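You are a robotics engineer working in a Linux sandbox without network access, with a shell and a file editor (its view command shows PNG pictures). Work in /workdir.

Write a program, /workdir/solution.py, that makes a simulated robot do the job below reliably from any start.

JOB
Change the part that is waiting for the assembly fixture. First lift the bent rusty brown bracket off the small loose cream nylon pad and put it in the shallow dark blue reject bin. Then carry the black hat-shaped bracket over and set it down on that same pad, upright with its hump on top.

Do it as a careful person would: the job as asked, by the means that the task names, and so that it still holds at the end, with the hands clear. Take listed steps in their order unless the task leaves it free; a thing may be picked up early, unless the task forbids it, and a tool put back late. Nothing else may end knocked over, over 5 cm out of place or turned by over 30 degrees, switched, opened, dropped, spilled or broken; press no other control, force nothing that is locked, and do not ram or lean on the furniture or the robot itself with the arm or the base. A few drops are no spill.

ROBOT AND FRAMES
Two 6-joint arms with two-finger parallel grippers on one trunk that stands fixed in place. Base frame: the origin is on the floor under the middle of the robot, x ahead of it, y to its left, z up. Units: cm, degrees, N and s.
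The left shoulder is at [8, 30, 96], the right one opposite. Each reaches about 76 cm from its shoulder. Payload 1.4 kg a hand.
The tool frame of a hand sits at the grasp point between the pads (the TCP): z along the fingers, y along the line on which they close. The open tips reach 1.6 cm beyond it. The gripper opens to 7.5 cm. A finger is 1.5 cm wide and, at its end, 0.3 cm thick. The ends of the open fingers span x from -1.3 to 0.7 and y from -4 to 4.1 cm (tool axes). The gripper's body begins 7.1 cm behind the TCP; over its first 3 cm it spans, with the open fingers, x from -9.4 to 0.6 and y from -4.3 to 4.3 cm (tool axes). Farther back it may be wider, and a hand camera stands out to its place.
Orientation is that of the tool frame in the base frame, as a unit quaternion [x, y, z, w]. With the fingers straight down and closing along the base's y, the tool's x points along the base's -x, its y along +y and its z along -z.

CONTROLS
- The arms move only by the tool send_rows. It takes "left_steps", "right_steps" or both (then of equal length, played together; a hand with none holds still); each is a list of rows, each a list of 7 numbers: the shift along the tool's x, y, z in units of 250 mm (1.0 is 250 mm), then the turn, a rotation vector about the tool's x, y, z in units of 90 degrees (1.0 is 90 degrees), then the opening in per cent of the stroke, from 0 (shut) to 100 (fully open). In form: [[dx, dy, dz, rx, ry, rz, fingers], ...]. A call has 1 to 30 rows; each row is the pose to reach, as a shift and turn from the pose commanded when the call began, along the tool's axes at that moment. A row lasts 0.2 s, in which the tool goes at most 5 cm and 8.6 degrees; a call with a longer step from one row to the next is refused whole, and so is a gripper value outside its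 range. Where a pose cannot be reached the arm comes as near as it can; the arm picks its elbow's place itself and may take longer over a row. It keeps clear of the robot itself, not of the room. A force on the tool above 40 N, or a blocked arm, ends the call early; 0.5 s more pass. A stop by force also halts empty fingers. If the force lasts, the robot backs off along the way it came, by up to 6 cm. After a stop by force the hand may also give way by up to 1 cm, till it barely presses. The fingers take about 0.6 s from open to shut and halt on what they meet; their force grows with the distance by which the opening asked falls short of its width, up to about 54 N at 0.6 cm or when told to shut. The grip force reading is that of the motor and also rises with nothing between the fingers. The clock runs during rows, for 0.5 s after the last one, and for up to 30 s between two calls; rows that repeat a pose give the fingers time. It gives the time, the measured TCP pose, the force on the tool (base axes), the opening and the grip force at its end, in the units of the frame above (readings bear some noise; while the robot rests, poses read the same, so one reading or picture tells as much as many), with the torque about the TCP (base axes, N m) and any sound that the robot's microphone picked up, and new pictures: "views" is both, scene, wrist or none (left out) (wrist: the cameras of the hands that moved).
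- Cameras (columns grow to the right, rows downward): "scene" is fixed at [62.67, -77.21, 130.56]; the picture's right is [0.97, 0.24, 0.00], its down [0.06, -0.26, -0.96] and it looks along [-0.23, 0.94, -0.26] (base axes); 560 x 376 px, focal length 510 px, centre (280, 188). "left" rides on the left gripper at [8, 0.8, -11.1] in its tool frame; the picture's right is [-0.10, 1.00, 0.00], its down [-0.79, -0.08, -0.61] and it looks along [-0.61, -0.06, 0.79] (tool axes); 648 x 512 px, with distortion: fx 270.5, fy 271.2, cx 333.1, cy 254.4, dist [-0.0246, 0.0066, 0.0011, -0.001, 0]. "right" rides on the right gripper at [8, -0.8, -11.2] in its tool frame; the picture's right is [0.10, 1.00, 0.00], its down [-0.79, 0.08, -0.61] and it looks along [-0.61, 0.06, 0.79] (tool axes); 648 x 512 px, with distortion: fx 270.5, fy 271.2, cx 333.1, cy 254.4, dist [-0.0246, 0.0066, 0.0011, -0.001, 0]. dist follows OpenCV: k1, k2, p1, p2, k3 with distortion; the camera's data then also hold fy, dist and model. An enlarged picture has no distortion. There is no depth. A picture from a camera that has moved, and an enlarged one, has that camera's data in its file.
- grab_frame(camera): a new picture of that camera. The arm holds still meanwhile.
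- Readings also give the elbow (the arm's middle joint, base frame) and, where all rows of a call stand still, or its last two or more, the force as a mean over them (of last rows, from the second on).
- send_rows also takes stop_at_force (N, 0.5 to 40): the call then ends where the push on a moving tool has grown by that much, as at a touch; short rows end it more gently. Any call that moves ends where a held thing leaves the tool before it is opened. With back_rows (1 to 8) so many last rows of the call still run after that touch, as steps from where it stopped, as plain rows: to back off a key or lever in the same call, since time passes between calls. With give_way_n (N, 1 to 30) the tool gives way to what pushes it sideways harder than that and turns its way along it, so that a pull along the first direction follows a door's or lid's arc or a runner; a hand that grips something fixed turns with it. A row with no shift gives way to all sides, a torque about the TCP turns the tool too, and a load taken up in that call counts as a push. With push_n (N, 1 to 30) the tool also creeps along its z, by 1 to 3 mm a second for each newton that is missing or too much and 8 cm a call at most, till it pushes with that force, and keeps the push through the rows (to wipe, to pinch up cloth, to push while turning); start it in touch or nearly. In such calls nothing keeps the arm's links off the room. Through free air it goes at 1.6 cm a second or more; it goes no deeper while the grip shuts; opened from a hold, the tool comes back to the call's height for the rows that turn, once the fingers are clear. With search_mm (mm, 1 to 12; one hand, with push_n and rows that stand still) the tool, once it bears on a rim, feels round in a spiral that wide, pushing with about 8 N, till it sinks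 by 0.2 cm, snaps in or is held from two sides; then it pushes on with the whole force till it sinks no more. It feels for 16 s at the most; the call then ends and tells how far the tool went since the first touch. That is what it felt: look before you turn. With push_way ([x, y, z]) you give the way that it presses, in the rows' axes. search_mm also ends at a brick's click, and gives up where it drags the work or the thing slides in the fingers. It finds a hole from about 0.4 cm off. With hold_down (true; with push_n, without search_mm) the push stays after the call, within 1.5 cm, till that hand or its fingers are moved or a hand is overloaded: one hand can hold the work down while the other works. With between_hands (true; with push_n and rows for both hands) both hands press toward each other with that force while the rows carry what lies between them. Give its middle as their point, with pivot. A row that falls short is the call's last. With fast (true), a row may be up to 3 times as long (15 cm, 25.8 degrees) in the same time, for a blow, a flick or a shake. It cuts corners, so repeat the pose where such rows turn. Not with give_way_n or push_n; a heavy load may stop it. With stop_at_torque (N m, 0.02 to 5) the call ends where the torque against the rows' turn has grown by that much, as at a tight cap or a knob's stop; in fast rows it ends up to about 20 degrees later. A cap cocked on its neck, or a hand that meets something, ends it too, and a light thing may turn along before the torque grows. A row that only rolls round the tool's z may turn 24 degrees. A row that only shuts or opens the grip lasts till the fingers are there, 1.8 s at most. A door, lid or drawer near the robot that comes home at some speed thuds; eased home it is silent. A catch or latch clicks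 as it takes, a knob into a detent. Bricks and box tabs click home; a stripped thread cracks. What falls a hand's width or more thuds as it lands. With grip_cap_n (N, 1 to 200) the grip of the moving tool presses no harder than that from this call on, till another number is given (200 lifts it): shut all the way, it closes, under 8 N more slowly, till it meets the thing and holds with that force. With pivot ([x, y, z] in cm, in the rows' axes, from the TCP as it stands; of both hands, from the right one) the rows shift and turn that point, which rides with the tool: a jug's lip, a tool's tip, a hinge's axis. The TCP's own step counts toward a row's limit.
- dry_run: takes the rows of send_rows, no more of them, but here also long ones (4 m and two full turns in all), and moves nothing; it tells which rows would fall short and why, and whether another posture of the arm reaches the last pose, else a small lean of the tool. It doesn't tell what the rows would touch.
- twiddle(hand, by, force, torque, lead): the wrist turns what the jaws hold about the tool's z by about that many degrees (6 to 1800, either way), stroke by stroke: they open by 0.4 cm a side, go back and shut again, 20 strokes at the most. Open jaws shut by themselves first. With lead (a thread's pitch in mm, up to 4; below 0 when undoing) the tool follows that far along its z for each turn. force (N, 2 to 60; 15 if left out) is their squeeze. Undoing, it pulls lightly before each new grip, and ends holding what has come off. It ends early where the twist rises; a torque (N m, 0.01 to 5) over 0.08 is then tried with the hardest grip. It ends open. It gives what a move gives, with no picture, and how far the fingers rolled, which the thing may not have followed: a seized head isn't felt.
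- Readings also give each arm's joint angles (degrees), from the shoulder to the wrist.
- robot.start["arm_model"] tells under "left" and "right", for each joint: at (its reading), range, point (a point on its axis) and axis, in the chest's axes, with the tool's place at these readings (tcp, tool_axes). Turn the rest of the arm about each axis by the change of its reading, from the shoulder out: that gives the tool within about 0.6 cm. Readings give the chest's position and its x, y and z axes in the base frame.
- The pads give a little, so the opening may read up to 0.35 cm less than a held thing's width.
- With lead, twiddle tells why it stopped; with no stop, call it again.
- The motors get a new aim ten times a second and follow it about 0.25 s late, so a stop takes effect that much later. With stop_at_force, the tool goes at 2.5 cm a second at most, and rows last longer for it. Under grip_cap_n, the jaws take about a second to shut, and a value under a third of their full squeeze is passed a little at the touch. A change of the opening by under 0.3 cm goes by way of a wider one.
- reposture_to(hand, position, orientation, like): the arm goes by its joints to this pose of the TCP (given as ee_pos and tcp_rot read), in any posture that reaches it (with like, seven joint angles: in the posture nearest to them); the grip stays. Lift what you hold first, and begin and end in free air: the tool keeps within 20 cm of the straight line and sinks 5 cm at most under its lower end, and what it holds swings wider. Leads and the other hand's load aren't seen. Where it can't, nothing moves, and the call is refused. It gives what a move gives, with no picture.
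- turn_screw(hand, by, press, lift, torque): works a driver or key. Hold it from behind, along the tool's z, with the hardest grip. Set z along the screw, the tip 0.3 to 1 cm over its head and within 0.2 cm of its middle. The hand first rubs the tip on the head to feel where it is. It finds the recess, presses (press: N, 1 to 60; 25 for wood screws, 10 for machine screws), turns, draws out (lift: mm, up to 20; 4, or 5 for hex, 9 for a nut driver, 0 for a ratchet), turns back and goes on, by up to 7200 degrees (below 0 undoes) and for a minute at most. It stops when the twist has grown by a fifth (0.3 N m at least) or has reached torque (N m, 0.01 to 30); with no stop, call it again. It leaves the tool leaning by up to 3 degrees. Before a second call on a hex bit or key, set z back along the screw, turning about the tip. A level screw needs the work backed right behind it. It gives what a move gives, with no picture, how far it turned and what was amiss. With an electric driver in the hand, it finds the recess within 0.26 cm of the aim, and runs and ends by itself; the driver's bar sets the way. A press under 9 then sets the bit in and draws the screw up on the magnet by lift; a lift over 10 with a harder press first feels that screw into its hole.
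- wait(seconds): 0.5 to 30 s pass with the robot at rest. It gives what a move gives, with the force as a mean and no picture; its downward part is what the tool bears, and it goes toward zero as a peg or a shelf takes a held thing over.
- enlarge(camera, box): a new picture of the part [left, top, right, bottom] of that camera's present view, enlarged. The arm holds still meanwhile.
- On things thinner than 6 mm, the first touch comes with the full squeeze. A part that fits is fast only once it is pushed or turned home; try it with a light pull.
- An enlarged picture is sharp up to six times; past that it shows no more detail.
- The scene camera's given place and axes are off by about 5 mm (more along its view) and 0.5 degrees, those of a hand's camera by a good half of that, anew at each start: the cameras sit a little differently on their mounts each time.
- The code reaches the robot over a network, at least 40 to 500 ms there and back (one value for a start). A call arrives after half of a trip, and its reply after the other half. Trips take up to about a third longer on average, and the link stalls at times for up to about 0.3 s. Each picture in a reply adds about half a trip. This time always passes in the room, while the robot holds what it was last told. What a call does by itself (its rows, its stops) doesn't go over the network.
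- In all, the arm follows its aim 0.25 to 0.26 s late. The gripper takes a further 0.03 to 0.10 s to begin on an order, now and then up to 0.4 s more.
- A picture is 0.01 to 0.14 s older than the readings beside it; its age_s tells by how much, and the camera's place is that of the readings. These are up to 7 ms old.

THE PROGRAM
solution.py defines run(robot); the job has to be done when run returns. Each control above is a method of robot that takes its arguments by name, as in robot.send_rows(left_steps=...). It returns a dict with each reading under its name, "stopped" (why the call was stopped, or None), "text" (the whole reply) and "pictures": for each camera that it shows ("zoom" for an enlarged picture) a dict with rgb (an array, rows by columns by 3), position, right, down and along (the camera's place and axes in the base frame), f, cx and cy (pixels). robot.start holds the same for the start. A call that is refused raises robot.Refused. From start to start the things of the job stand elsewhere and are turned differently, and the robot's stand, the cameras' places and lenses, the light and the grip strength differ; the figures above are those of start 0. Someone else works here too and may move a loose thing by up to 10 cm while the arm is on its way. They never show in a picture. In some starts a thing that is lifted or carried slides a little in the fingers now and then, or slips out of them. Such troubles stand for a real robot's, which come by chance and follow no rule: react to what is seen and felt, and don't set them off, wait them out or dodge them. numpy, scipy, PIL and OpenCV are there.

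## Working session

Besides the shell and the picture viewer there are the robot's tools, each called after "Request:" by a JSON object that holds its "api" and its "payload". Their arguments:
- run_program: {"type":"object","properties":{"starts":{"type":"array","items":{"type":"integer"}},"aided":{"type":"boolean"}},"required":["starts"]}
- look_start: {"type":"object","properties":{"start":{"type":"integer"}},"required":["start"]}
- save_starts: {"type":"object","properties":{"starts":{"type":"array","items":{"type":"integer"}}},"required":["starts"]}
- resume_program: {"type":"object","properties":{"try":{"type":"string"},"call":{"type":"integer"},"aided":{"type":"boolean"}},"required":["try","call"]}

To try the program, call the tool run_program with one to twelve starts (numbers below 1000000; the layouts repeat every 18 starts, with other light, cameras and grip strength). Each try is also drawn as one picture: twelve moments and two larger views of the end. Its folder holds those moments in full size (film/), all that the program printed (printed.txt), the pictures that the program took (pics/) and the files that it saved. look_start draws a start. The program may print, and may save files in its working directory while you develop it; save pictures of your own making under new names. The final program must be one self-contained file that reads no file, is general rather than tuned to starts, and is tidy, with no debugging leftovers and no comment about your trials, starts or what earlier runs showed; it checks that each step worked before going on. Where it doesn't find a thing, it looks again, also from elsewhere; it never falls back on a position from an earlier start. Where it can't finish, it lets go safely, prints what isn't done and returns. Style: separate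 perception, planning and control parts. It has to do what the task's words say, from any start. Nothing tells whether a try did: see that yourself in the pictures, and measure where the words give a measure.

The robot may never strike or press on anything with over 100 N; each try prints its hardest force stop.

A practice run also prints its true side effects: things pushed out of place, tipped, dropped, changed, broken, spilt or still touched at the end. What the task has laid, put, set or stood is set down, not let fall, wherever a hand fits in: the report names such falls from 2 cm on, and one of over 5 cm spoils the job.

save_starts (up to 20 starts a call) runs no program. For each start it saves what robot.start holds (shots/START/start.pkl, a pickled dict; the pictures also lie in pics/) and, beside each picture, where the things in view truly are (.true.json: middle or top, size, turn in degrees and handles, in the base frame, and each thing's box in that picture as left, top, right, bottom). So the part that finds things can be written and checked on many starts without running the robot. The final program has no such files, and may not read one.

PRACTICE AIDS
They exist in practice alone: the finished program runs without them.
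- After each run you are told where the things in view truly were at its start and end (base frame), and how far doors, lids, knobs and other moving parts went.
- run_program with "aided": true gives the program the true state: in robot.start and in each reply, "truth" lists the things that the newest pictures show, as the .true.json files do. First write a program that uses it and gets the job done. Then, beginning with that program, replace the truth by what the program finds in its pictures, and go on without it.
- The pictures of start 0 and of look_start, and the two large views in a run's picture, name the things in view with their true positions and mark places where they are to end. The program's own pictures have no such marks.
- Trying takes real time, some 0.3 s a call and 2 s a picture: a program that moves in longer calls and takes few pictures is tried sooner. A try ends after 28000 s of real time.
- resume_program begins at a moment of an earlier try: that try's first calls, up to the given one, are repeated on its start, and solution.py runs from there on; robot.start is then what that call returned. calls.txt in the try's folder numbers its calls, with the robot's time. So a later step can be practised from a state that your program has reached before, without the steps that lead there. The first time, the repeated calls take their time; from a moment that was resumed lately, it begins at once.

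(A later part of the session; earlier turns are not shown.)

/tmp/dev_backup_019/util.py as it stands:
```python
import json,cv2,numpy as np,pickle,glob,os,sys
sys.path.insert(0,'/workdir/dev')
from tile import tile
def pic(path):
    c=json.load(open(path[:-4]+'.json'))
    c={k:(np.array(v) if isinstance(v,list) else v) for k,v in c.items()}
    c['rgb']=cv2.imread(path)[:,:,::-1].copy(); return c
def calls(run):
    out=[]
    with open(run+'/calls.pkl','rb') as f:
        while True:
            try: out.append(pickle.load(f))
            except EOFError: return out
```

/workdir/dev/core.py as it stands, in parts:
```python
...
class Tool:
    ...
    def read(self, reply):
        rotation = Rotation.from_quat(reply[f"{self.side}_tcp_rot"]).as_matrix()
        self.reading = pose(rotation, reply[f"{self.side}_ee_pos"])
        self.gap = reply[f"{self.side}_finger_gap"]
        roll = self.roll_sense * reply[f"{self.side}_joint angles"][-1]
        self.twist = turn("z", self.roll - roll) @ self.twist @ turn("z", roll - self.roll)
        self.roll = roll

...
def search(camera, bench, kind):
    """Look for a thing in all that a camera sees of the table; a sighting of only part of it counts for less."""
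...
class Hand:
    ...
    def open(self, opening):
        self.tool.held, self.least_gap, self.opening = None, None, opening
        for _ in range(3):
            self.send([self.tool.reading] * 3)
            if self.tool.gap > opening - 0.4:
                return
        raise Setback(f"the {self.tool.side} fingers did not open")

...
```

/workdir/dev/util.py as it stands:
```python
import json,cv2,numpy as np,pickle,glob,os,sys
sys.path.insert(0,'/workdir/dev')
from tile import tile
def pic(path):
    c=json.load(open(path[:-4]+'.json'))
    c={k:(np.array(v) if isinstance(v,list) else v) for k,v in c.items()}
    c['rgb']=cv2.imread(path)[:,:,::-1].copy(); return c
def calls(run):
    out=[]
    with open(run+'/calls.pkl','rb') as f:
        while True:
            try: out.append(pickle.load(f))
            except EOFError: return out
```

Request:
{"api": "run_program", "payload": {"starts": [240,241,242,244,245,246,247,249,252,254,255,257]}}

```text
start 240: the program ran to its end; ended at 234 s after 119 calls; force stops 0; side effects: none; picture: runs/021_start240/film.png
truly, at the start (base frame, cm): bent rusty bracket middle [53.0, -6.1, 91.9], turned -90.0 degrees; blue reject bin middle [43.3, 26.5, 95.0], turned -13.0 degrees; black hat bracket middle [41.7, -25.2, 91.1], turned -55.0 degrees; spare nylon rest pad middle [53.0, -6.3, 90.7], turned -90.0 degrees; reset button middle [63.3, -64.0, 98.3], slid to -0.0 (shut 0.0, open 0.4)
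truly, at the end (base frame, cm): bent rusty bracket middle [42.6, 22.2, 91.5], turned -85.0 degrees; blue reject bin middle [43.3, 26.5, 95.0], turned -13.0 degrees; black hat bracket middle [52.7, -6.6, 92.5], turned -35.0 degrees; spare nylon rest pad middle [52.9, -6.5, 90.7], turned -88.0 degrees; fixture clamp switch middle [63.3, -44.0, 98.8], turned to 0.0 degrees (shut 0.0, open 90.0)
truly, parts that move: reset button slides from 0 (shut) to 4 (open) mm: -0 at the start, -0 to -0 on the way, -0 at the end; front right clamp arm turns from 0 (shut) to 115 (open) degrees: 115 at the start, 115 to 115 on the way, 115 at the end; main switch turns from 0 (shut) to 90 (open) degrees: 90 at the start, 90 to 90 on the way, 90 at the end; fixture clamp switch turns from 0 (shut) to 90 (open) degrees: 0 at the start, 0 to 0 on the way, 0 at the end; gun test button slides from 0 (shut) to 4 (open) mm: -0 at the start, -0 to -0 on the way, -0 at the end; far clamp switch turns from 0 (shut) to 90 (open) degrees: 90 at the start, 90 to 90 on the way, 90 at the end
Looking again: the rusty bracket has slipped.
Looking again: the rusty bracket has slipped.
Done: the rusty bracket is in the reject bin and the hat bracket stands on the pad.

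start 241: the program ran to its end; ended at 200 s after 113 calls; force stops 0; side effects: none; picture: runs/021_start241/film.png
truly, at the start (base frame, cm): bent rusty bracket middle [58.0, -9.5, 91.9], turned -90.0 degrees; blue reject bin middle [51.8, 15.2, 95.0], turned -132.0 degrees; black hat bracket middle [50.6, -31.3, 91.1], turned -157.0 degrees; spare nylon rest pad middle [58.0, -9.7, 90.7], turned -90.0 degrees
truly, at the end (base frame, cm): bent rusty bracket middle [55.1, 12.5, 91.5], turned -59.0 degrees; blue reject bin middle [51.8, 15.2, 95.0], turned -132.0 degrees; black hat bracket middle [58.0, -10.0, 92.5], turned -145.0 degrees; spare nylon rest pad middle [57.9, -10.2, 90.7], turned -90.0 degrees
truly, parts that move: fixture clamp switch turns from 0 (shut) to 90 (open) degrees: 0 at the start, 0 to 0 on the way, 0 at the end; front left clamp arm turns from 0 (shut) to 115 (open) degrees: 115 at the start, 115 to 115 on the way, 115 at the end; main switch turns from 0 (shut) to 90 (open) degrees: 90 at the start, 90 to 90 on the way, 90 at the end; far clamp switch turns from 0 (shut) to 90 (open) degrees: 90 at the start, 90 to 90 on the way, 90 at the end; front right clamp arm turns from 0 (shut) to 115 (open) degrees: 115 at the start, 115 to 115 on the way, 115 at the end
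Done: the rusty bracket is in the reject bin and the hat bracket stands on the pad.

start 242: the program ran to its end; ended at 246 s after 130 calls; force stops 0; side effects: none; picture: runs/021_start242/film.png
truly, at the start (base frame, cm): bent rusty bracket middle [58.0, -0.3, 91.9], turned -90.0 degrees; blue reject bin middle [49.6, 22.6, 95.0], turned -1.0 degrees; black hat bracket middle [50.5, -17.8, 91.1], turned 125.0 degrees; spare nylon rest pad middle [58.0, -0.5, 90.7], turned -90.0 degrees
truly, at the end (base frame, cm): bent rusty bracket middle [51.2, 18.3, 91.5], turned 107.0 degrees; blue reject bin middle [49.6, 22.6, 95.0], turned -1.0 degrees; black hat bracket middle [58.2, -1.0, 92.5], turned -139.0 degrees; spare nylon rest pad middle [58.0, -0.9, 90.7], turned -89.0 degrees
truly, parts that move: fixture clamp switch turns from 0 (shut) to 90 (open) degrees: 0 at the start, 0 to 0 on the way, 0 at the end; main switch turns from 0 (shut) to 90 (open) degrees: 90 at the start, 90 to 90 on the way, 90 at the end; gun test button slides from 0 (shut) to 4 (open) mm: -0 at the start, -0 to -0 on the way, -0 at the end
Looking again: the rusty bracket has slipped.
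Done: the rusty bracket is in the reject bin and the hat bracket stands on the pad.

start 244: the program ran to its end; ended at 174 s after 72 calls; force stops 0; side effects: bad bracket on the floor; picture: runs/021_start244/film.png
truly, at the start (base frame, cm): bent rusty bracket middle [53.0, 9.4, 91.9], turned -90.0 degrees; blue reject bin middle [45.8, 34.4, 95.0], turned -7.0 degrees; black hat bracket middle [41.1, -3.8, 91.1], turned -79.0 degrees; spare nylon rest pad middle [53.0, 9.2, 90.7], turned -90.0 degrees
truly, at the end (base frame, cm): blue reject bin middle [45.8, 34.4, 95.0], turned -7.0 degrees; black hat bracket middle [41.1, -3.8, 91.1], turned -79.0 degrees; spare nylon rest pad middle [52.9, 9.1, 90.7], turned -90.0 degrees
truly, parts that move: front left clamp arm turns from 0 (shut) to 115 (open) degrees: 115 at the start, 115 to 115 on the way, 115 at the end; front right clamp arm turns from 0 (shut) to 115 (open) degrees: 115 at the start, 115 to 115 on the way, 115 at the end; fixture clamp switch turns from 0 (shut) to 90 (open) degrees: 0 at the start, 0 to 0 on the way, 0 at the end; gun test button slides from 0 (shut) to 4 (open) mm: -0 at the start, -0 to -0 on the way, -0 at the end; main switch turns from 0 (shut) to 90 (open) degrees: 90 at the start, 90 to 90 on the way, 90 at the end; reset button slides from 0 (shut) to 4 (open) mm: -0 at the start, -0 to -0 on the way, -0 at the end; emergency stop button slides from 0 (shut) to 8 (open) mm: 0 at the start, 0 to 0 on the way, 0 at the end; far clamp switch turns from 0 (shut) to 90 (open) degrees: 90 at the start, 90 to 90 on the way, 90 at the end
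Looking again: the rusty bracket has slipped.
Not done: the rusty bracket is not in the reject bin and the hat bracket is not on the pad (no camera finds the rusty bracket).

start 245: the program ran to its end; ended at 173 s after 103 calls; force stops 0; side effects: none; picture: runs/021_start245/film.png
truly, at the start (base frame, cm): bent rusty bracket middle [58.0, 0.3, 91.9], turned -90.0 degrees; blue reject bin middle [46.7, 33.6, 95.0], turned 3.0 degrees; black hat bracket middle [48.3, -14.0, 91.1], turned -62.0 degrees; spare nylon rest pad middle [58.0, 0.1, 90.7], turned -90.0 degrees
truly, at the end (base frame, cm): bent rusty bracket middle [48.5, 29.3, 91.5], turned -87.0 degrees; blue reject bin middle [46.7, 33.6, 95.0], turned 3.0 degrees; black hat bracket middle [58.1, 0.2, 92.5], turned 31.0 degrees; spare nylon rest pad middle [57.9, 0.2, 90.7], turned -89.0 degrees
truly, parts that move: fixture clamp switch turns from 0 (shut) to 90 (open) degrees: 0 at the start, 0 to 0 on the way, 0 at the end
Done: the rusty bracket is in the reject bin and the hat bracket stands on the pad.

start 246: the program ran to its end; ended at 184 s after 104 calls; force stops 0; side effects: none; picture: runs/021_start246/film.png
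truly, at the start (base frame, cm): bent rusty bracket middle [53.0, -21.1, 91.9], turned -90.0 degrees; blue reject bin middle [46.7, 8.5, 95.0], turned 8.0 degrees; black hat bracket middle [42.3, -43.7, 91.1], turned -27.0 degrees; spare nylon rest pad middle [53.0, -21.3, 90.7], turned -90.0 degrees
truly, at the end (base frame, cm): blue reject bin middle [46.7, 8.5, 95.0], turned 8.0 degrees; black hat bracket middle [53.2, -21.0, 92.5], turned -21.0 degrees; spare nylon rest pad middle [53.0, -21.4, 90.7], turned -90.0 degrees; fixture clamp switch middle [63.3, -49.0, 98.8], turned to 0.0 degrees (shut 0.0, open 90.0)
truly, parts that move: front right clamp arm turns from 0 (shut) to 115 (open) degrees: 115 at the start, 115 to 115 on the way, 115 at the end; main switch turns from 0 (shut) to 90 (open) degrees: 90 at the start, 90 to 90 on the way, 90 at the end; fixture clamp switch turns from 0 (shut) to 90 (open) degrees: 0 at the start, 0 to 0 on the way, 0 at the end; gun test button slides from 0 (shut) to 4 (open) mm: -0 at the start, -0 to -0 on the way, -0 at the end; far clamp switch turns from 0 (shut) to 90 (open) degrees: 90 at the start, 90 to 90 on the way, 90 at the end; emergency stop button slides from 0 (shut) to 8 (open) mm: 0 at the start, 0 to 0 on the way, 0 at the end
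Done: the rusty bracket is in the reject bin and the hat bracket stands on the pad.

start 247: the program ran to its end; ended at 197 s after 112 calls; force stops 0; side effects: none; picture: runs/021_start247/film.png
truly, at the start (base frame, cm): bent rusty bracket middle [63.0, -7.7, 91.9], turned -90.0 degrees; blue reject bin middle [52.9, 30.2, 95.0], turned 16.0 degrees; black hat bracket middle [52.2, -9.5, 91.1], turned -53.0 degrees; spare nylon rest pad middle [63.0, -7.9, 90.7], turned -90.0 degrees
truly, at the end (base frame, cm): bent rusty bracket middle [54.6, 29.4, 91.5], turned -57.0 degrees; blue reject bin middle [52.9, 30.2, 95.0], turned 16.0 degrees; black hat bracket middle [63.3, -8.1, 92.5], turned 32.0 degrees; spare nylon rest pad middle [62.9, -8.1, 90.7], turned -90.0 degrees
truly, parts that move: front left clamp arm turns from 0 (shut) to 115 (open) degrees: 115 at the start, 115 to 115 on the way, 115 at the end
Looking again: the bin has moved.
Done: the rusty bracket is in the reject bin and the hat bracket stands on the pad.

start 249: the program ran to its end; ended at 217 s after 124 calls; force stops 0; side effects: none; picture: runs/021_start249/film.png
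truly, at the start (base frame, cm): bent rusty bracket middle [58.0, 1.6, 91.9], turned -90.0 degrees; blue reject bin middle [46.9, 26.8, 95.0], turned -171.0 degrees; black hat bracket middle [53.2, -24.9, 91.1], turned 83.0 degrees; spare nylon rest pad middle [58.0, 1.4, 90.7], turned -90.0 degrees
truly, at the end (base frame, cm): bent rusty bracket middle [47.7, 22.4, 91.5], turned -82.0 degrees; blue reject bin middle [46.9, 26.8, 95.0], turned -171.0 degrees; black hat bracket middle [58.4, 1.5, 92.5], turned 31.0 degrees; spare nylon rest pad middle [57.9, 1.4, 90.7], turned -90.0 degrees
truly, parts that move: fixture clamp switch turns from 0 (shut) to 90 (open) degrees: 0 at the start, 0 to 0 on the way, 0 at the end; front right clamp arm turns from 0 (shut) to 115 (open) degrees: 115 at the start, 115 to 115 on the way, 115 at the end; front left clamp arm turns from 0 (shut) to 115 (open) degrees: 115 at the start, 115 to 115 on the way, 115 at the end
Looking again: the pad is not under the hat bracket.
Done: the rusty bracket is in the reject bin and the hat bracket stands on the pad.

start 252: the program ran to its end; ended at 332 s after 176 calls; force stops 0; side effects: none; picture: runs/021_start252/film.png
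truly, at the start (base frame, cm): bent rusty bracket middle [58.0, 14.8, 91.9], turned -90.0 degrees; blue reject bin middle [48.7, 49.7, 95.0], turned -25.0 degrees; black hat bracket middle [54.2, -9.8, 91.1], turned 64.0 degrees; spare nylon rest pad middle [58.0, 14.6, 90.7], turned -90.0 degrees
truly, at the end (base frame, cm): bent rusty bracket middle [49.8, 54.2, 91.5], turned 65.0 degrees; blue reject bin middle [48.7, 49.7, 95.0], turned -25.0 degrees; black hat bracket middle [58.2, 15.1, 92.5], turned 48.0 degrees; spare nylon rest pad middle [57.9, 15.0, 90.7], turned -86.0 degrees
truly, parts that move: front left clamp arm turns from 0 (shut) to 115 (open) degrees: 115 at the start, 115 to 115 on the way, 115 at the end; fixture clamp switch turns from 0 (shut) to 90 (open) degrees: 0 at the start, 0 to 0 on the way, 0 at the end; main switch turns from 0 (shut) to 90 (open) degrees: 90 at the start, 90 to 90 on the way, 90 at the end
Looking again: the rusty bracket has slipped.
Looking again: the rusty bracket has slipped.
Looking again: the rusty bracket has slipped.
Looking again: the left hand has met something.
Done: the rusty bracket is in the reject bin and the hat bracket stands on the pad.

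start 254: the program ran to its end; ended at 216 s after 99 calls; force stops 0; side effects: none; picture: runs/021_start254/film.png
truly, at the start (base frame, cm): bent rusty bracket middle [63.0, -13.3, 91.9], turned -90.0 degrees; blue reject bin middle [52.7, 15.2, 95.0], turned -11.0 degrees; black hat bracket middle [50.6, -19.0, 91.1], turned 58.0 degrees; spare nylon rest pad middle [63.0, -13.5, 90.7], turned -90.0 degrees
truly, at the end (base frame, cm): bent rusty bracket middle [53.3, 10.7, 91.5], turned -82.0 degrees; blue reject bin middle [52.7, 15.2, 95.0], turned -11.0 degrees; black hat bracket middle [62.8, -13.2, 92.5], turned 36.0 degrees; spare nylon rest pad middle [62.9, -13.4, 90.7], turned -90.0 degrees
truly, parts that move: front left clamp arm turns from 0 (shut) to 115 (open) degrees: 115 at the start, 115 to 115 on the way, 115 at the end
Done: the rusty bracket is in the reject bin and the hat bracket stands on the pad.

start 255: the program ran to its end; ended at 216 s after 124 calls; force stops 0; side effects: none; picture: runs/021_start255/film.png
truly, at the start (base frame, cm): bent rusty bracket middle [68.0, -16.9, 91.9], turned -90.0 degrees; blue reject bin middle [60.6, 13.2, 95.0], turned -9.0 degrees; black hat bracket middle [58.2, -23.9, 91.1], turned -89.0 degrees; spare nylon rest pad middle [68.0, -17.1, 90.7], turned -90.0 degrees
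truly, at the end (base frame, cm): bent rusty bracket middle [62.4, 8.8, 91.5], turned -84.0 degrees; blue reject bin middle [60.6, 13.2, 95.0], turned -10.0 degrees; black hat bracket middle [68.1, -17.9, 92.5], turned -56.0 degrees; spare nylon rest pad middle [67.4, -18.0, 90.7], turned -88.0 degrees
truly, parts that move: front left clamp arm turns from 0 (shut) to 115 (open) degrees: 115 at the start, 115 to 115 on the way, 115 at the end
Looking again: the hat bracket cannot be set down as it is held.
Done: the rusty bracket is in the reject bin and the hat bracket stands on the pad.

start 257: the program ran to its end; ended at 277 s after 126 calls; force stops 0; side effects: none; picture: runs/021_start257/film.png
truly, at the start (base frame, cm): bent rusty bracket middle [53.0, -7.3, 91.9], turned -90.0 degrees; blue reject bin middle [47.5, 17.0, 95.0], turned 7.0 degrees; black hat bracket middle [41.9, -16.5, 91.1], turned -96.0 degrees; spare nylon rest pad middle [53.0, -7.5, 90.7], turned -90.0 degrees
truly, at the end (base frame, cm): bent rusty bracket middle [49.8, 21.9, 91.5], turned 87.0 degrees; blue reject bin middle [47.5, 17.0, 95.0], turned 7.0 degrees; black hat bracket middle [53.2, -7.3, 92.5], turned -138.0 degrees; spare nylon rest pad middle [52.9, -7.6, 90.7], turned -90.0 degrees
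truly, parts that move: main switch turns from 0 (shut) to 90 (open) degrees: 90 at the start, 90 to 90 on the way, 90 at the end; front right clamp arm turns from 0 (shut) to 115 (open) degrees: 115 at the start, 115 to 115 on the way, 115 at the end; fixture clamp switch turns from 0 (shut) to 90 (open) degrees: 0 at the start, 0 to 0 on the way, 0 at the end; reset button slides from 0 (shut) to 4 (open) mm: -0 at the start, -0 to -0 on the way, -0 at the end; far clamp switch turns from 0 (shut) to 90 (open) degrees: 90 at the start, 90 to 90 on the way, 90 at the end; front left clamp arm turns from 0 (shut) to 115 (open) degrees: 115 at the start, 115 to 115 on the way, 115 at the end
Looking again: the fingers did not close on the rusty bracket.
Done: the rusty bracket is in the reject bin and the hat bracket stands on the pad.
```

```bash
cd /workdir && grep -E "SLIDE|hold|SETBACK|GRASP|GOAL|TOUCH|mv . [0-9]+ " runs/021_start244/log.txt | cut -c1-170 | grep -B22 -A5 "has slipped"; ls runs/021_start244/film
```

```text
[1 2s]     mv l 5 [ 24.5  30.1 103.3] h-0 r0 l4 err [ 0.2 -0.   0.1] 0 gap 7.49 F [ 3. -1.  2.] 
[2 3s]     mv l 3 [ 24.5  30.1 105. ] h-0 r0 l9 err [-0.3 -0.  -0.3] 1 gap 7.49 F [-1. -1. -2.] 
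[3 5s]     mv r 3 [ 23.8 -46.1 105. ] h-1 r-4 l5 err [-0.1  0.1 -0.2] 1 gap 7.49 F [ 0.  0. -0.] 
[4 8s]     mv r 10 [ 24.5 -30.  105. ] h-0 r-0 l12 err [ 0.1 -0.   0. ] 0 gap 7.49 F [ 1. -2.  1.] 
[11 8s] GRASP rusty bracket left [52.2 10.  92.6] h-1 r9 l28 op7.5 c1.6 sp4.3 rm1.6
[12 25s]     mv l 21 [ 52.2   9.2 105.7] h-0 r5 l37 err [-0.1  0.1  0.8] 1 gap 7.49 F [-6.  5. -5.] 
[13 27s]     mv l 6 [52.2  9.2 98.1] h-1 r9 l28 err [ 0.1 -0.1  0.3] 1 gap 7.49 F [ 3. -2.  3.] 
[14 27s] GRASP rusty bracket left [52.2 10.  92.6] h-1 r9 l28 op7.5 c1.6 sp3.2 rm1.6
[15 30s]     mv l 6 [52.2  9.3 98.1] h-0 r8 l29 err [-0.   0.  -0.9] 1 gap 7.49 F [ 3. -2.  1.] 
[16 32s]     mv l 6 [52.2  9.6 95.5] h-1 r8 l28 err [ 0.1 -0.2 -0.3] 0 gap 7.49 F [ 5. -4.  1.] 
[18 36s]     mv l 8 [52.2 10.  92.6] h-0 r9 l28 err [-0.1 -0.2  0.1] 0 gap 7.49 F [ 6. -5.  2.] 
[20 38s]     mv l 5 [52.1  9.8 92.7] h-0 r9 l29 err [-0.   0.1  0. ] 0 gap 6.56 F [ 5. -4.  2.] 
[21 41s]     mv l 7 [52.1  9.8 96.1] h-0 r8 l29 err [-0.4  0.2  0.3] 0 gap 6.56 F [-5.  3. -3.] 
[22 41s]    hold [ 0.02 -0.03 -0.03] [ 0. -0.  1.] s0.85 gap 6.56 tip [ 0.65 -0.27 -0.95]
[22 41s] GOAL None [40.7  8.2 92.7] h-29 r9 l29 [41.7  8.9 91.9] y-120 t10 c4.1 sp11.5 rm3.0
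[22 41s] GOAL None [40.7  8.2 92.7] h-29 r9 l29 [41.7  8.9 91.9] y-120 t10 c4.1 sp11.5 rm3.0
[23 44s]     mv l 6 [ 51.8  10.  104.4] h1 r5 l37 err [ 0.1  0.1 -0.7] 1 gap 6.56 F [10. -7.  4.] 
[24 46s]     mv l 9 [ 40.7   8.2 104.4] h-29 r9 l29 err [ 0.2  0.2 -0.2] 1 gap 6.56 F [ 7. -6.  5.] 
[25 48s] SETBACK the rusty bracket has slipped
[25 48s]     mv l 6 [40.7  8.2 96.1] h-29 r9 l29 err [ 0.3 -0.2  2.4] 1 gap 0.0 F [-1.  1. -1.] stopped in row 6 (left hand): the held thing left the tool; the commanded 
[26 50s]     mv l 5 [41.   8.  98.5] h-29 r9 l29 err [0. 0. 0.] 0 gap 0.0 F [-1.  1. -1.] 
[27 52s]     mv l 3 [41.   8.  98.5] h-29 r9 l29 err [0. 0. 0.] 0 gap 1.5 F [-1.  1.  0.] 
[28 54s]     mv l 10 [ 41.   8. 104.] h-29 r9 l29 err [-0.1  0.   0.3] 0 gap 1.5 F [-3.  3. -3.] 
[30 58s]     mv l 3 [ 40.9   8.  104.3] h-29 r9 l30 err [0.  0.1 0. ] 0 gap 6.4 F [0. 0. 0.] 
00_0s.png
01_8s.png
02_25s.png
03_36s.png
04_46s.png
05_58s.png
06_72s.png
07_84s.png
08_105s.png
09_126s.png
10_159s.png
11_174s.png
```

View /workdir/runs/021_start244/film.png

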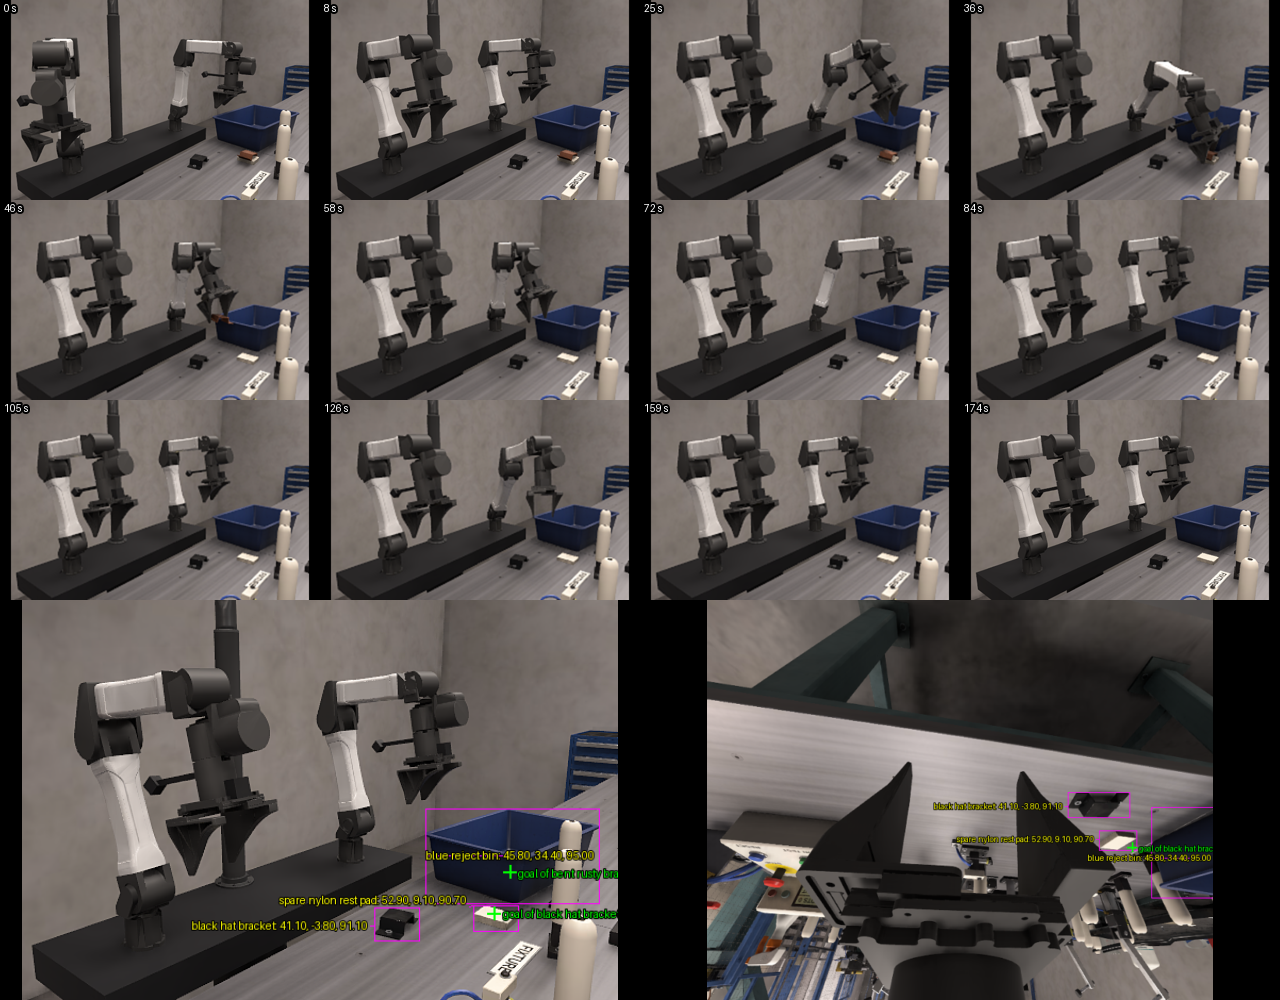

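```bash
cd /workdir && cat > dev/falls.py <<'E'
import glob,re,sys,numpy as np
rows=[]
for d in sorted(glob.glob('runs/*/log.txt')):
    if int(d.split('/')[1][:3])<int(sys.argv[1]): continue
    L=open(d).read().split('\n'); gap=None; prev=None
    for i,l in enumerate(L):
        m=re.search(r'mv . (\d+) \[(.*?)\].*err \[(.*?)\].*gap ([\d.]+)',l)
        if m:
            g=float(m[4]); p=np.array(m[2].split(),float)+np.array(m[3].split(),float)
            if 'has slipped' in L[i-1]:
                name='rusty' if 'rusty' in L[i-1] else 'hat'; found=None
                for k in L[i:]:
                    if 'GRASP' in k: break
                    f=re.search(r'identify '+name+r' bracket \[(.*?)\] y(\S+) t(\d+) s([\d.]+)',k)
                    if f and float(f[4])>.6: found=(np.array(f[1].split(),float),int(f[3]))
                rows.append((gap,p[2],f"{d.split('/')[1][1:].replace('_start',':'):7} {name[:3]} gap{gap:.1f} from {prev.round()} at {p.round()} "+('LOST' if found is None else f'd{(found[0]-p)[:2].round()} {np.linalg.norm((found[0]-p)[:2]):.0f} t{found[1]}')))
            gap=g; prev=p
for r in sorted(rows,key=lambda r:(np.digitize(r[0],(4.38,5.5)),r[1])): print(r[2])
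E
python3 dev/falls.py 10
```

```text
21:240  rus gap4.3 from [41. -8. 95.] at [41. -8. 95.] d[2. 1.] 2 t4
19:223  hat gap4.3 from [ 50. -32.  94.] at [ 51. -32. 103.] d[-3.  1.] 3 t1
21:252  rus gap4.3 from [48. 10. 95.] at [ 48.  10. 104.] d[ 2. -2.] 3 t1
19:222  rus gap4.6 from [53. -5. 94.] at [53. -5. 95.] d[ 1. -1.] 2 t10
19:222  rus gap4.8 from [53. -5. 93.] at [53. -5. 95.] d[ 1. -1.] 1 t9
19:227  rus gap4.8 from [57.  1. 93.] at [57.  1. 95.] d[ 2. -1.] 2 t11
19:222  rus gap4.8 from [52. -5. 93.] at [52. -5. 95.] d[ 1. -1.] 1 t9
19:227  rus gap4.9 from [55. -0. 95.] at [55. -0. 97.] d[ 1. -1.] 2 t17
19:227  rus gap4.8 from [58.  1. 97.] at [52.  1. 97.] d[ 3. -0.] 3 t13
19:227  rus gap4.8 from [55. -2. 94.] at [55. -1. 97.] d[ 1. -0.] 1 t21
19:227  rus gap4.9 from [55.  1. 95.] at [55.  1. 97.] d[ 1. -1.] 1 t15
21:240  rus gap4.9 from [52. -5. 93.] at [52. -5. 98.] d[ 1. -0.] 1 t12
21:252  rus gap4.8 from [58. 14. 93.] at [58. 14. 98.] d[ 1. -0.] 1 t11
21:252  rus gap4.8 from [58. 14. 94.] at [58. 14. 98.] d[ 1. -1.] 1 t17
19:236  rus gap4.4 from [ 52.   8. 103.] at [ 52.   8. 100.] d[ 3. -6.] 7 t88
19:222  rus gap4.8 from [ 44.   2. 106.] at [ 44.  24. 106.] d[ 3. -4.] 5 t1
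19:217  rus gap4.9 from [49. 13. 95.] at [ 49.  13. 108.] d[-0. -1.] 1 t179
19:222  rus gap6.5 from [54. -8. 93.] at [54. -8. 96.] d[1. 2.] 2 t11
21:244  rus gap6.6 from [ 41.   8. 104.] at [41.  8. 98.] d[-3. 34.] 35 t106
21:242  rus gap6.5 from [57. -1. 96.] at [ 58.  -1. 104.] d[-1.  2.] 2 t12
```

```bash
cd /workdir && grep -E "SLIDE|SETBACK|GRASP|GOAL|TOUCH|track|mv . 5 " runs/021_start257/log.txt | cut -c1-150 | head -40; echo; grep -B7 -A8 "not under" runs/021_start249/log.txt | cut -c1-150
```

```text
[1 2s]     mv l 5 [ 24.5  30.  103.3] h-0 r-0 l4 err [ 0.1 -0.  -0. ] 0 gap 7.49 F [2. 0. 2.] 
[13 8s] GRASP rusty bracket right [53.  -8.3 92.6] h90 r0 l46 op6.4 c0.0 sp2.9 rm0.9
[17 36s]    track rusty bracket [51.8 -7.7 91.6] y-93 t13 s0.98 v0.83 d[-1.2 -0.2 -0.2] [-1.  5. -4.]
[17 36s] GRASP rusty bracket right [53.  -8.3 92.6] h90 r0 l46 op6.4 c0.0 sp2.6 rm0.9
[19 42s]     mv r 5 [53.1 -8.3 95.5] h91 r-0 l46 err [ 0.1  0.  -0.5] 1 gap 6.4 F [3. 1. 0.] 
[20 42s]    track rusty bracket [53.1 -7.5 92. ] y-89 t9 s0.83 v1.00 d[0.  0.  0.1] [1. 1. 0.]
[22 46s]    track rusty bracket [53.  -7.4 92. ] y-89 t9 s0.97 v1.00 d[-0.   0.1  0.1] [1. 0. 1.]
[23 49s]     mv r 5 [53.  -8.4 92.3] h90 r0 l44 err [-0.1  0.1  0. ] 0 gap 5.87 F [8. 1. 2.] 
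[24 51s] SETBACK the fingers did not close on the rusty bracket
[26 56s]    track reject bin [47.6 17.5 96.3] y8 t1 s0.63 v0.99 d[0.1 1.6 1.3] [ 1. -0.  1.]
[30 69s]     mv r 5 [ 49.4  -9.2 105. ] h-4 r7 l25 err [-0.  -0.1  0.7] 1 gap 6.37 F [1. 1. 3.] 
[32 69s] GRASP rusty bracket right [53.3 -8.9 92.8] h0 r7 l24 op7.5 c1.6 sp4.0 rm2.2
[34 84s]     mv r 5 [53.3 -9.6 98.3] h0 r7 l24 err [0.1 0.1 0.5] 1 gap 7.46 F [-11.  -5.  -5.] 
[35 84s]    track rusty bracket [53.7 -7.6 91.6] y-90 t12 s0.85 v0.94 d[-0.   0.3 -0.5] [0. 0. 0.]
[35 84s] GRASP rusty bracket right [53.3 -8.9 92.8] h0 r7 l24 op7.5 c1.6 sp4.2 rm2.2
[38 90s]    track rusty bracket [53.6 -7.5 92.1] y-90 t12 s0.81 v0.92 d[-0.1  0.3  0.1] [0. 0. 0.]
[41 96s]    track rusty bracket [53.7 -7.8 92.1] y-90 t12 s0.89 v0.86 d[0.  0.1 0.1] [-0.  1. -1.]
[42 99s]     mv r 5 [53.3 -9.  93. ] h1 r7 l25 err [ 0.1  0.1 -0. ] 0 gap 6.53 F [6. 2. 2.] 
[44 101s] GOAL None [ 45.7 -30.8  92.7] h1 r9 l25 [ 46.  -29.7  91.9] y-90 t10 c6.2 sp11.3 rm4.2
[44 101s] GOAL None [ 45.7 -30.8  92.7] h1 r9 l25 [ 46.  -29.7  91.9] y-90 t10 c6.2 sp11.3 rm4.2
[45 105s]     mv r 5 [ 53.   -9.1 102.1] h1 r9 l28 err [ 0.2  0.1 -0.2] 1 gap 6.53 F [-3. -2. -2.] 
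[46 107s]     mv r 5 [ 47.   -9.1 102.1] h1 r7 l25 err [-0.1  0.2 -0.5] 0 gap 6.53 F [8. 3. 3.] 
[48 112s]     mv r 5 [ 45.7 -30.8 102.1] h1 r9 l25 err [-0.4 -0.2  0.2] 0 gap 6.53 F [-4.  0. -4.] 
[49 114s]     mv r 5 [ 45.7 -30.8  96.1] h1 r9 l25 err [-0.  -0.1  0.5] 0 gap 6.53 F [-1.  0.  1.] 
[50 114s] GOAL None [ 45.7 -30.8  92.7] h1 r10 l25 [ 46.  -29.7  91.9] y-90 t10 c5.5 sp11.4 rm4.1
[59 129s] TOUCH True above -0.09 leeway 2.5 load [ 46.5 -29.3  91.8] y-89 t9
[62 134s]    track rusty bracket [ 46.5 -29.1  91.2] y-88 t1 s0.89 v1.00 d[ 0.   0.1 -0. ] [-1. -0.  2.]
[62 134s] GRASP rusty bracket right [ 46.5 -28.6  92. ] h-88 r0 l32 op6.4 c0.0 sp1.3 rm3.6
[66 151s]    track rusty bracket [ 46.8 -29.9  91.5] y-86 t1 s0.83 v1.00 d[ 0.3 -0.7  0.3] [-1.  1.  2.]
[66 151s] GRASP rusty bracket right [ 46.5 -28.7  92.1] h-88 r0 l28 op6.4 c0.0 sp1.6 rm3.7
[69 158s]    track rusty bracket [ 46.4 -29.3  91.1] y-88 t0 s0.93 v1.00 d[-0.1 -0.1 -0. ] [-0.  0. -0.]
[74 166s]    track rusty bracket [ 46.5 -29.   91.1] y-88 t0 s0.95 v1.00 d[-0.   0.2 -0.1] [ 0. -0.  0.]
[75 169s]     mv r 5 [ 46.4 -28.7  92.1] h-87 r0 l28 err [ 0.1 -0.1  0. ] 1 gap 4.36 F [-0. -1.  1.] 
[77 171s] GOAL reject bin [48.5 20.  94.2] h79 r-24 l47 [49.  20.6 93.5] y87 t30 c4.0 sp2.6 rm2.8
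[77 171s] GOAL reject bin [48.5 20.  94.2] h79 r-24 l47 [49.  20.6 93.5] y87 t30 c4.0 sp2.6 rm2.8
[77 171s] GOAL reject bin [48.5 20.  94.2] h79 r-24 l47 [49.  20.6 93.5] y87 t30 c4.0 sp2.6 rm2.8
[81 186s]    track reject bin [47.5 16.3 94.9] y6 t3 s0.80 v0.35 d[ 0.1  0.4 -0.1] [ 2.  1. -1.]
[81 186s] GOAL reject bin [48.5 20.  94.2] h79 r-24 l47 [49.  20.6 93.5] y87 t30 c3.7 sp1.1 rm2.8
[84 192s]    track reject bin [47.5 16.1 97. ] y7 t0 s0.74 v1.00 d[0.  0.2 2. ] [0. 0. 0.]
[91 206s] TOUCH True above 0.13 leeway 2.5 load [49.5 21.  93.6] y87 t32

[95 168s]    track pad [57.8 -0.9 88.6] y1 t3 s0.93 v1.00 d[-0.4 -1.5 -2.1] [-3.  1.  0.]
[95 168s]    align r same drift [0.2 0.6 2.2] twist [ 0. -5. -4.]
[95 168s] GOAL pad [57.7  0.3 93.1] h33 r0 l40 [58.1  0.6 92.5] y33 t0 c0.9 sp1.5 rm2.8
[96 171s]     mv r 9 [57.7  0.3 96.5] h33 r0 l42 err [ 0.2  0.2 -0.1] 1 gap 4.33 F [-7. -3. -2.] 
[97 173s]     mv r 5 [57.7  0.3 95.1] h33 r0 l42 err [ 0.1 -0.1 -0.6] 1 gap 4.33 F [5. 3. 2.] 
[98 173s]    hold [ 0.   -0.02  0.01] [1. 0. 0.] s0.78 gap 4.33 tip [ 0.04  0.03 -1.02]
[98 173s]    track pad [59.3  1.3 90.2] y-1 t3 s0.26 v0.33 d[ 1.1  0.7 -0.5] [-1. -3. -2.]
[98 173s] SETBACK the pad is not under the hat bracket
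[99 177s]     mv r 17 [ 57.7   0.2 104. ] h33 r-0 l50 err [ 0.1  0.  -0.9] 1 gap 4.33 F [8. 5. 1.] 
[100 177s]    track reject bin [46.5 26.5 95.9] y10 t0 s0.56 v1.00 d[-0.2  0.3  0.9] [ 0. -0. -0.]
[100 177s]    identify reject bin [46.4 26.7 95.8] y10 t0 s0.57 v1.00 
[101 180s]     mv r 3 [ 57.7   0.2 105. ] h33 r-0 l51 err [-0.  -0.  -0.2] 0 gap 4.33 F [-1.  0. -4.] 
[102 182s]     mv r 11 [ 51.2  -3.4 105. ] h3 r12 l33 err [0.3 0.1 0.4] 1 gap 4.33 F [10.  6.  4.] 
[103 182s]    hold [-0.02  0.   -0.  ] [ 0. -0. -0.] s0.80 gap 4.33 tip [ 0.01  0.03 -1.04]
[104 182s] SLIDE [0. 0. 0.] [0. 0. 0.] s0.95 gap 4.33 tip [ 0.01  0.03 -1.04]
[104 182s]    identify pad [58.2  1.1 92.1] y2 t1 s0.96 v1.00 
```

```bash
cd /workdir && grep -B12 -A3 "met something" runs/021_start252/log.txt | cut -c1-150; echo; grep -B9 -A12 "cannot be set" runs/021_start255/log.txt | cut -c1-150
```

```text
[95 173s]     mv l 19 [ 48.4   9.5 105. ] h-26 r0 l20 err [0.  0.1 0.4] 1 gap 6.4 F [-10.   6.  -7.] 
[97 173s]    fingers 6.4 None
[97 173s]    identify rusty bracket [50.2  7.9 91.2] y-100 t1 s0.87 v1.00 
[97 173s] GRASP rusty bracket left [50.3  8.5 92. ] h-100 r0 l32 op6.4 c0.0 sp2.3 rm4.2
[98 184s]     mv l 22 [ 50.3   8.5 105.4] h-100 r15 l36 err [-0.  -0.1 -1. ] 2 gap 6.4 F [-0. -0. -2.] 
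[99 186s]     mv l 5 [50.3  8.5 97.5] h-100 r4 l33 err [-0.  -0.1  1.2] 2 gap 6.4 F [-3.  2.  1.] 
[100 186s]    fingers 6.4 [-0.29  0.07 -0.04]
[100 186s]    track rusty bracket [50.   8.5 91.3] y-101 t0 s0.78 v1.00 d[-0.2  0.6  0.2] [ 0. -0. -1.]
[100 186s]    align l SLID drift [ 1.6 -1.4 -0.4] twist [1. 2. 4.]
[100 186s] GRASP rusty bracket left [50.   8.8 92.1] h-101 r0 l24 op6.4 c0.0 sp3.3 rm4.2
[101 189s]     mv l 6 [50.   8.8 98.6] h-101 r3 l25 err [ 0.1  0.3 -0.3] 1 gap 6.4 F [-6.  2. -2.] 
[102 190s]     mv l 2 [50.   8.9 98.2] h-101 r3 l25 err [ 0.  -0.1  0. ] 0 gap 6.4 F [-13.   4.  -5.] 
[102 190s] SETBACK the left hand has met something
[103 193s]     mv l 11 [ 50.1   8.8 104. ] h-101 r11 l27 err [ 0.1 -0.2 -1.1] 2 gap 6.4 F [ 2. -0. -1.] 
[104 193s]    track reject bin [48.6 49.2 94.6] y-24 t1 s0.88 v1.00 d[-0.   0.1 -0.4] [-0. -1. -0.]
[105 195s]     mv l 3 [ 50.2   8.7 102.9] h-101 r10 l26 err [0. 0. 0.] 0 gap 6.4 F [ 2. -0. -1.] 

[96 170s]    hold [-0.05 -0.01  0.07] [-0.  0.  0.] s0.84 gap 4.9 tip [ 0.01  0.04 -0.34]
[96 170s] GOAL pad [ 68.2 -18.   93.7] h38 r-0 l48 [ 68.8 -17.5  92.5] y128 t0 c3.3 sp1.6 rm3.3
[96 170s] GOAL pad [ 68.2 -18.   93.7] h38 r-0 l48 [ 68.8 -17.5  92.5] y128 t0 c3.3 sp1.6 rm3.3
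[97 171s]     mv r 4 [ 57.8 -22.   97.1] h0 r-1 l45 err [0.  0.1 0.1] 0 gap 4.9 F [ 3.  0. -2.] 
[98 174s]     mv r 12 [ 68.2 -18.   97.1] h38 r-1 l50 err [-0.1  0.2  2. ] 1 gap 4.9 F [-9. -0. -4.] 
[99 176s]     mv r 3 [ 68.2 -18.   97.1] h38 r-1 l50 err [ 0.2 -0.   0.4] 1 gap 4.9 F [7. 0. 2.] 
[100 176s]    hold [ 0.07 -0.05 -0.24] [ 2. -2.  1.] s0.47 gap 4.9 tip [ 0.07 -0.16 -0.45]
[100 176s]    track pad [ 69.  -15.4  90.8] y1 t2 s0.94 v1.00 d[0.1 2.1 0.1] [ 2. -0. -3.]
[100 176s]    align r same drift [0.6 0.3 0.6] twist [-2. -2.  5.]
[100 176s] SETBACK the hat bracket cannot be set down as it is held
[101 180s]     mv r 12 [ 68.3 -20.  104. ] h41 r-7 l56 err [-0.  -0.  -1.8] 2 gap 4.9 F [9. 0. 1.] 
[102 180s]    track reject bin [62.1 15.4 95.6] y-11 t1 s0.86 v1.00 d[0.  0.  0.6] [ 0. -0. -0.]
[103 182s]     mv r 3 [ 68.3 -20.  105. ] h41 r-7 l58 err [ 0.  -0.  -0.2] 0 gap 4.9 F [15.  0.  4.] 
[104 184s]     mv r 7 [ 61. -19. 105.] h38 r-14 l37 err [ 0.2 -0.2  0.6] 1 gap 4.9 F [12.  2.  5.] 
[105 184s]    hold [-0.08  0.05  0.23] [-2.  2. -1.] s0.64 gap 4.9 tip [ 0.01  0.05 -0.35]
[106 184s] SLIDE [0. 0. 0.] [0. 0. 0.] s0.00 gap 4.9 tip [ 0.01  0.05 -0.35]
[106 184s]    identify pad [ 68.3 -17.5  90.9] y4 t1 s0.96 v1.00 
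[106 184s] GOAL pad [ 67.6 -18.1  93.7] h38 r-0 l48 [ 68.3 -17.5  92.5] y128 t0 c2.7 sp1.8 rm3.4
[106 184s] GOAL pad [ 67.6 -18.1  93.7] h38 r-0 l48 [ 68.3 -17.5  92.5] y128 t0 c2.7 sp1.8 rm3.4
[107 187s]     mv r 7 [ 67.6 -18.1 105.5] h38 r-5 l57 err [-0.3  0.1  0.3] 1 gap 4.9 F [-13.  -1.  -6.] 
[108 189s]     mv r 6 [ 67.6 -18.1  97.1] h38 r-0 l48 err [0.  0.2 0.8] 1 gap 4.9 F [-2.  0. -0.] 
[109 189s]    hold [ 0.11 -0.05 -0.18] [2. 0. 1.] s0.48 gap 4.9 tip [ 0.07 -0.15 -0.38]
```

```bash
cd /workdir && cat dev/show.py | head -40; python3 dev/show.py 249:95,98,104; grep -B12 -m1 "track pad" runs/021_start249/log.txt | cut -c1-150;  grep -A22 "identify pad" runs/021_start249/log.txt | grep -E "track|align|TOUCH" | cut -c1-150
```

```text
from util import *
import core as S
from core import *
from draw import overlay
K={k.name:k for k in (RUSTY,HAT,PAD,BIN)}
def fits(run):
    out=[]
    with open(run+'/fits.pkl','rb') as f:
        while True:
            try: d=pickle.load(f)
            except EOFError: return out
            d['kind']=K[d['kind']]; d['run']=run; out.append(d)
def load(d):
    p=sorted([q for q in glob.glob(f"{d['run']}/pics/*.png") if '/000_' not in q],key=lambda q:int(os.path.basename(q).split('_')[0]))[d['p']-1]
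    return View(pic(p),d['frame']),[(Shape(s),T) for s,T in d['blockers']]
def draw(d,P=None):
    v,bl=load(d); im=overlay(S,v,[(d['kind'].shape,d['pose'] if P is None else P)],blockers=bl)
    cv2.putText(im,f"{d['run'].split('start')[1]}:{d['n']} {d['kind'].name[:5]} {d['support']:.2f}",(5,30),0,1,(0,0,255),2); return im
if __name__=='__main__':
    ims=[]
    for a in sys.argv[1:]:
        s,ns=a.split(':'); run=sorted(glob.glob(f'runs/*_start{s}'))[-1]
        ims+=[draw(d) for d in fits(run) if not ns or str(d['n']) in ns.split(',')]
    n=2 if len(ims)<3 else 3 if len(ims)<7 else 4 if len(ims)<13 else 5
    tile(ims,n,scale={2:.9,3:.65,4:.55,5:.47}[n])
[87 154s]    track hat bracket [ 53.3 -25.5  91.2] y83 t0 s0.99 v1.00 d[ 0.  -0.1  0.1] [ 0. -0. -0.]
[87 154s]    align r same drift [-0.  -0.5  0. ] twist [ 2.  1. -5.]
[88 157s]     mv r 5 [ 53.3 -26.1  91.7] h83 r0 l40 err [-0.1  0.1  0. ] 0 gap 4.33 F [ 3. -1.  3.] 
[89 159s]     mv r 7 [ 53.2 -26.   95.1] h83 r-3 l41 err [-0.   0.  -1.6] 2 gap 4.33 F [ 3.  0. -2.] 
[90 159s]    hold [-0.05 -0.03 -0.03] [1. 0. 0.] s0.89 gap 4.33 tip [ 0.04  0.04 -1.03]
[90 159s] GOAL pad [57.7  0.3 93.1] h34 r1 l40 [58.1  0.6 92.5] y33 t0 c1.8 sp2.4 rm2.7
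[90 159s] GOAL pad [57.7  0.3 93.1] h34 r1 l40 [58.1  0.6 92.5] y33 t0 c1.8 sp2.4 rm2.7
[91 160s]     mv r 3 [ 53.2 -26.1  96.5] h83 r-5 l41 err [-0.3  0.1 -0.3] 1 gap 4.33 F [-0.  0. -3.] 
[92 162s]     mv r 5 [ 47.2 -26.1  96.5] h83 r-1 l40 err [0.1 0.1 0.4] 1 gap 4.33 F [ 8. -0.  2.] 
[93 166s]     mv r 16 [51.7  0.3 96.5] h34 r1 l40 err [-0.3 -0.4  0.8] 0 gap 4.33 F [-9. -5. -5.] 
[94 168s]     mv r 5 [57.7  0.3 96.5] h34 r0 l43 err [-0.2  0.5  0.5] 0 gap 4.33 F [6. 5. 4.] 
[95 168s]    hold [0.   0.03 0.  ] [-1. -0. -0.] s0.76 gap 4.33 tip [ 0.04 -0.   -1.03]
[95 168s]    track pad [57.8 -0.9 88.6] y1 t3 s0.93 v1.00 d[-0.4 -1.5 -2.1] [-3.  1.  0.]
[107 189s]    track pad [58.6  1.1 91.8] y1 t3 s0.80 v0.62 d[ 0.4 -0.   1.1] [ 2. -2. -1.]
[110 192s]    track pad [58.7  1.  91.8] y1 t2 s0.94 v1.00 d[ 0.5 -0.1  1.1] [ 1. -2. -1.]
[110 192s]    align r same drift [-0.1  0.9  1.1] twist [-0. -3. -5.]
[113 197s]    track pad [58.2  1.1 90.7] y2 t0 s0.85 v0.54 d[0. 0. 0.] [ 0. -0.  1.]
```

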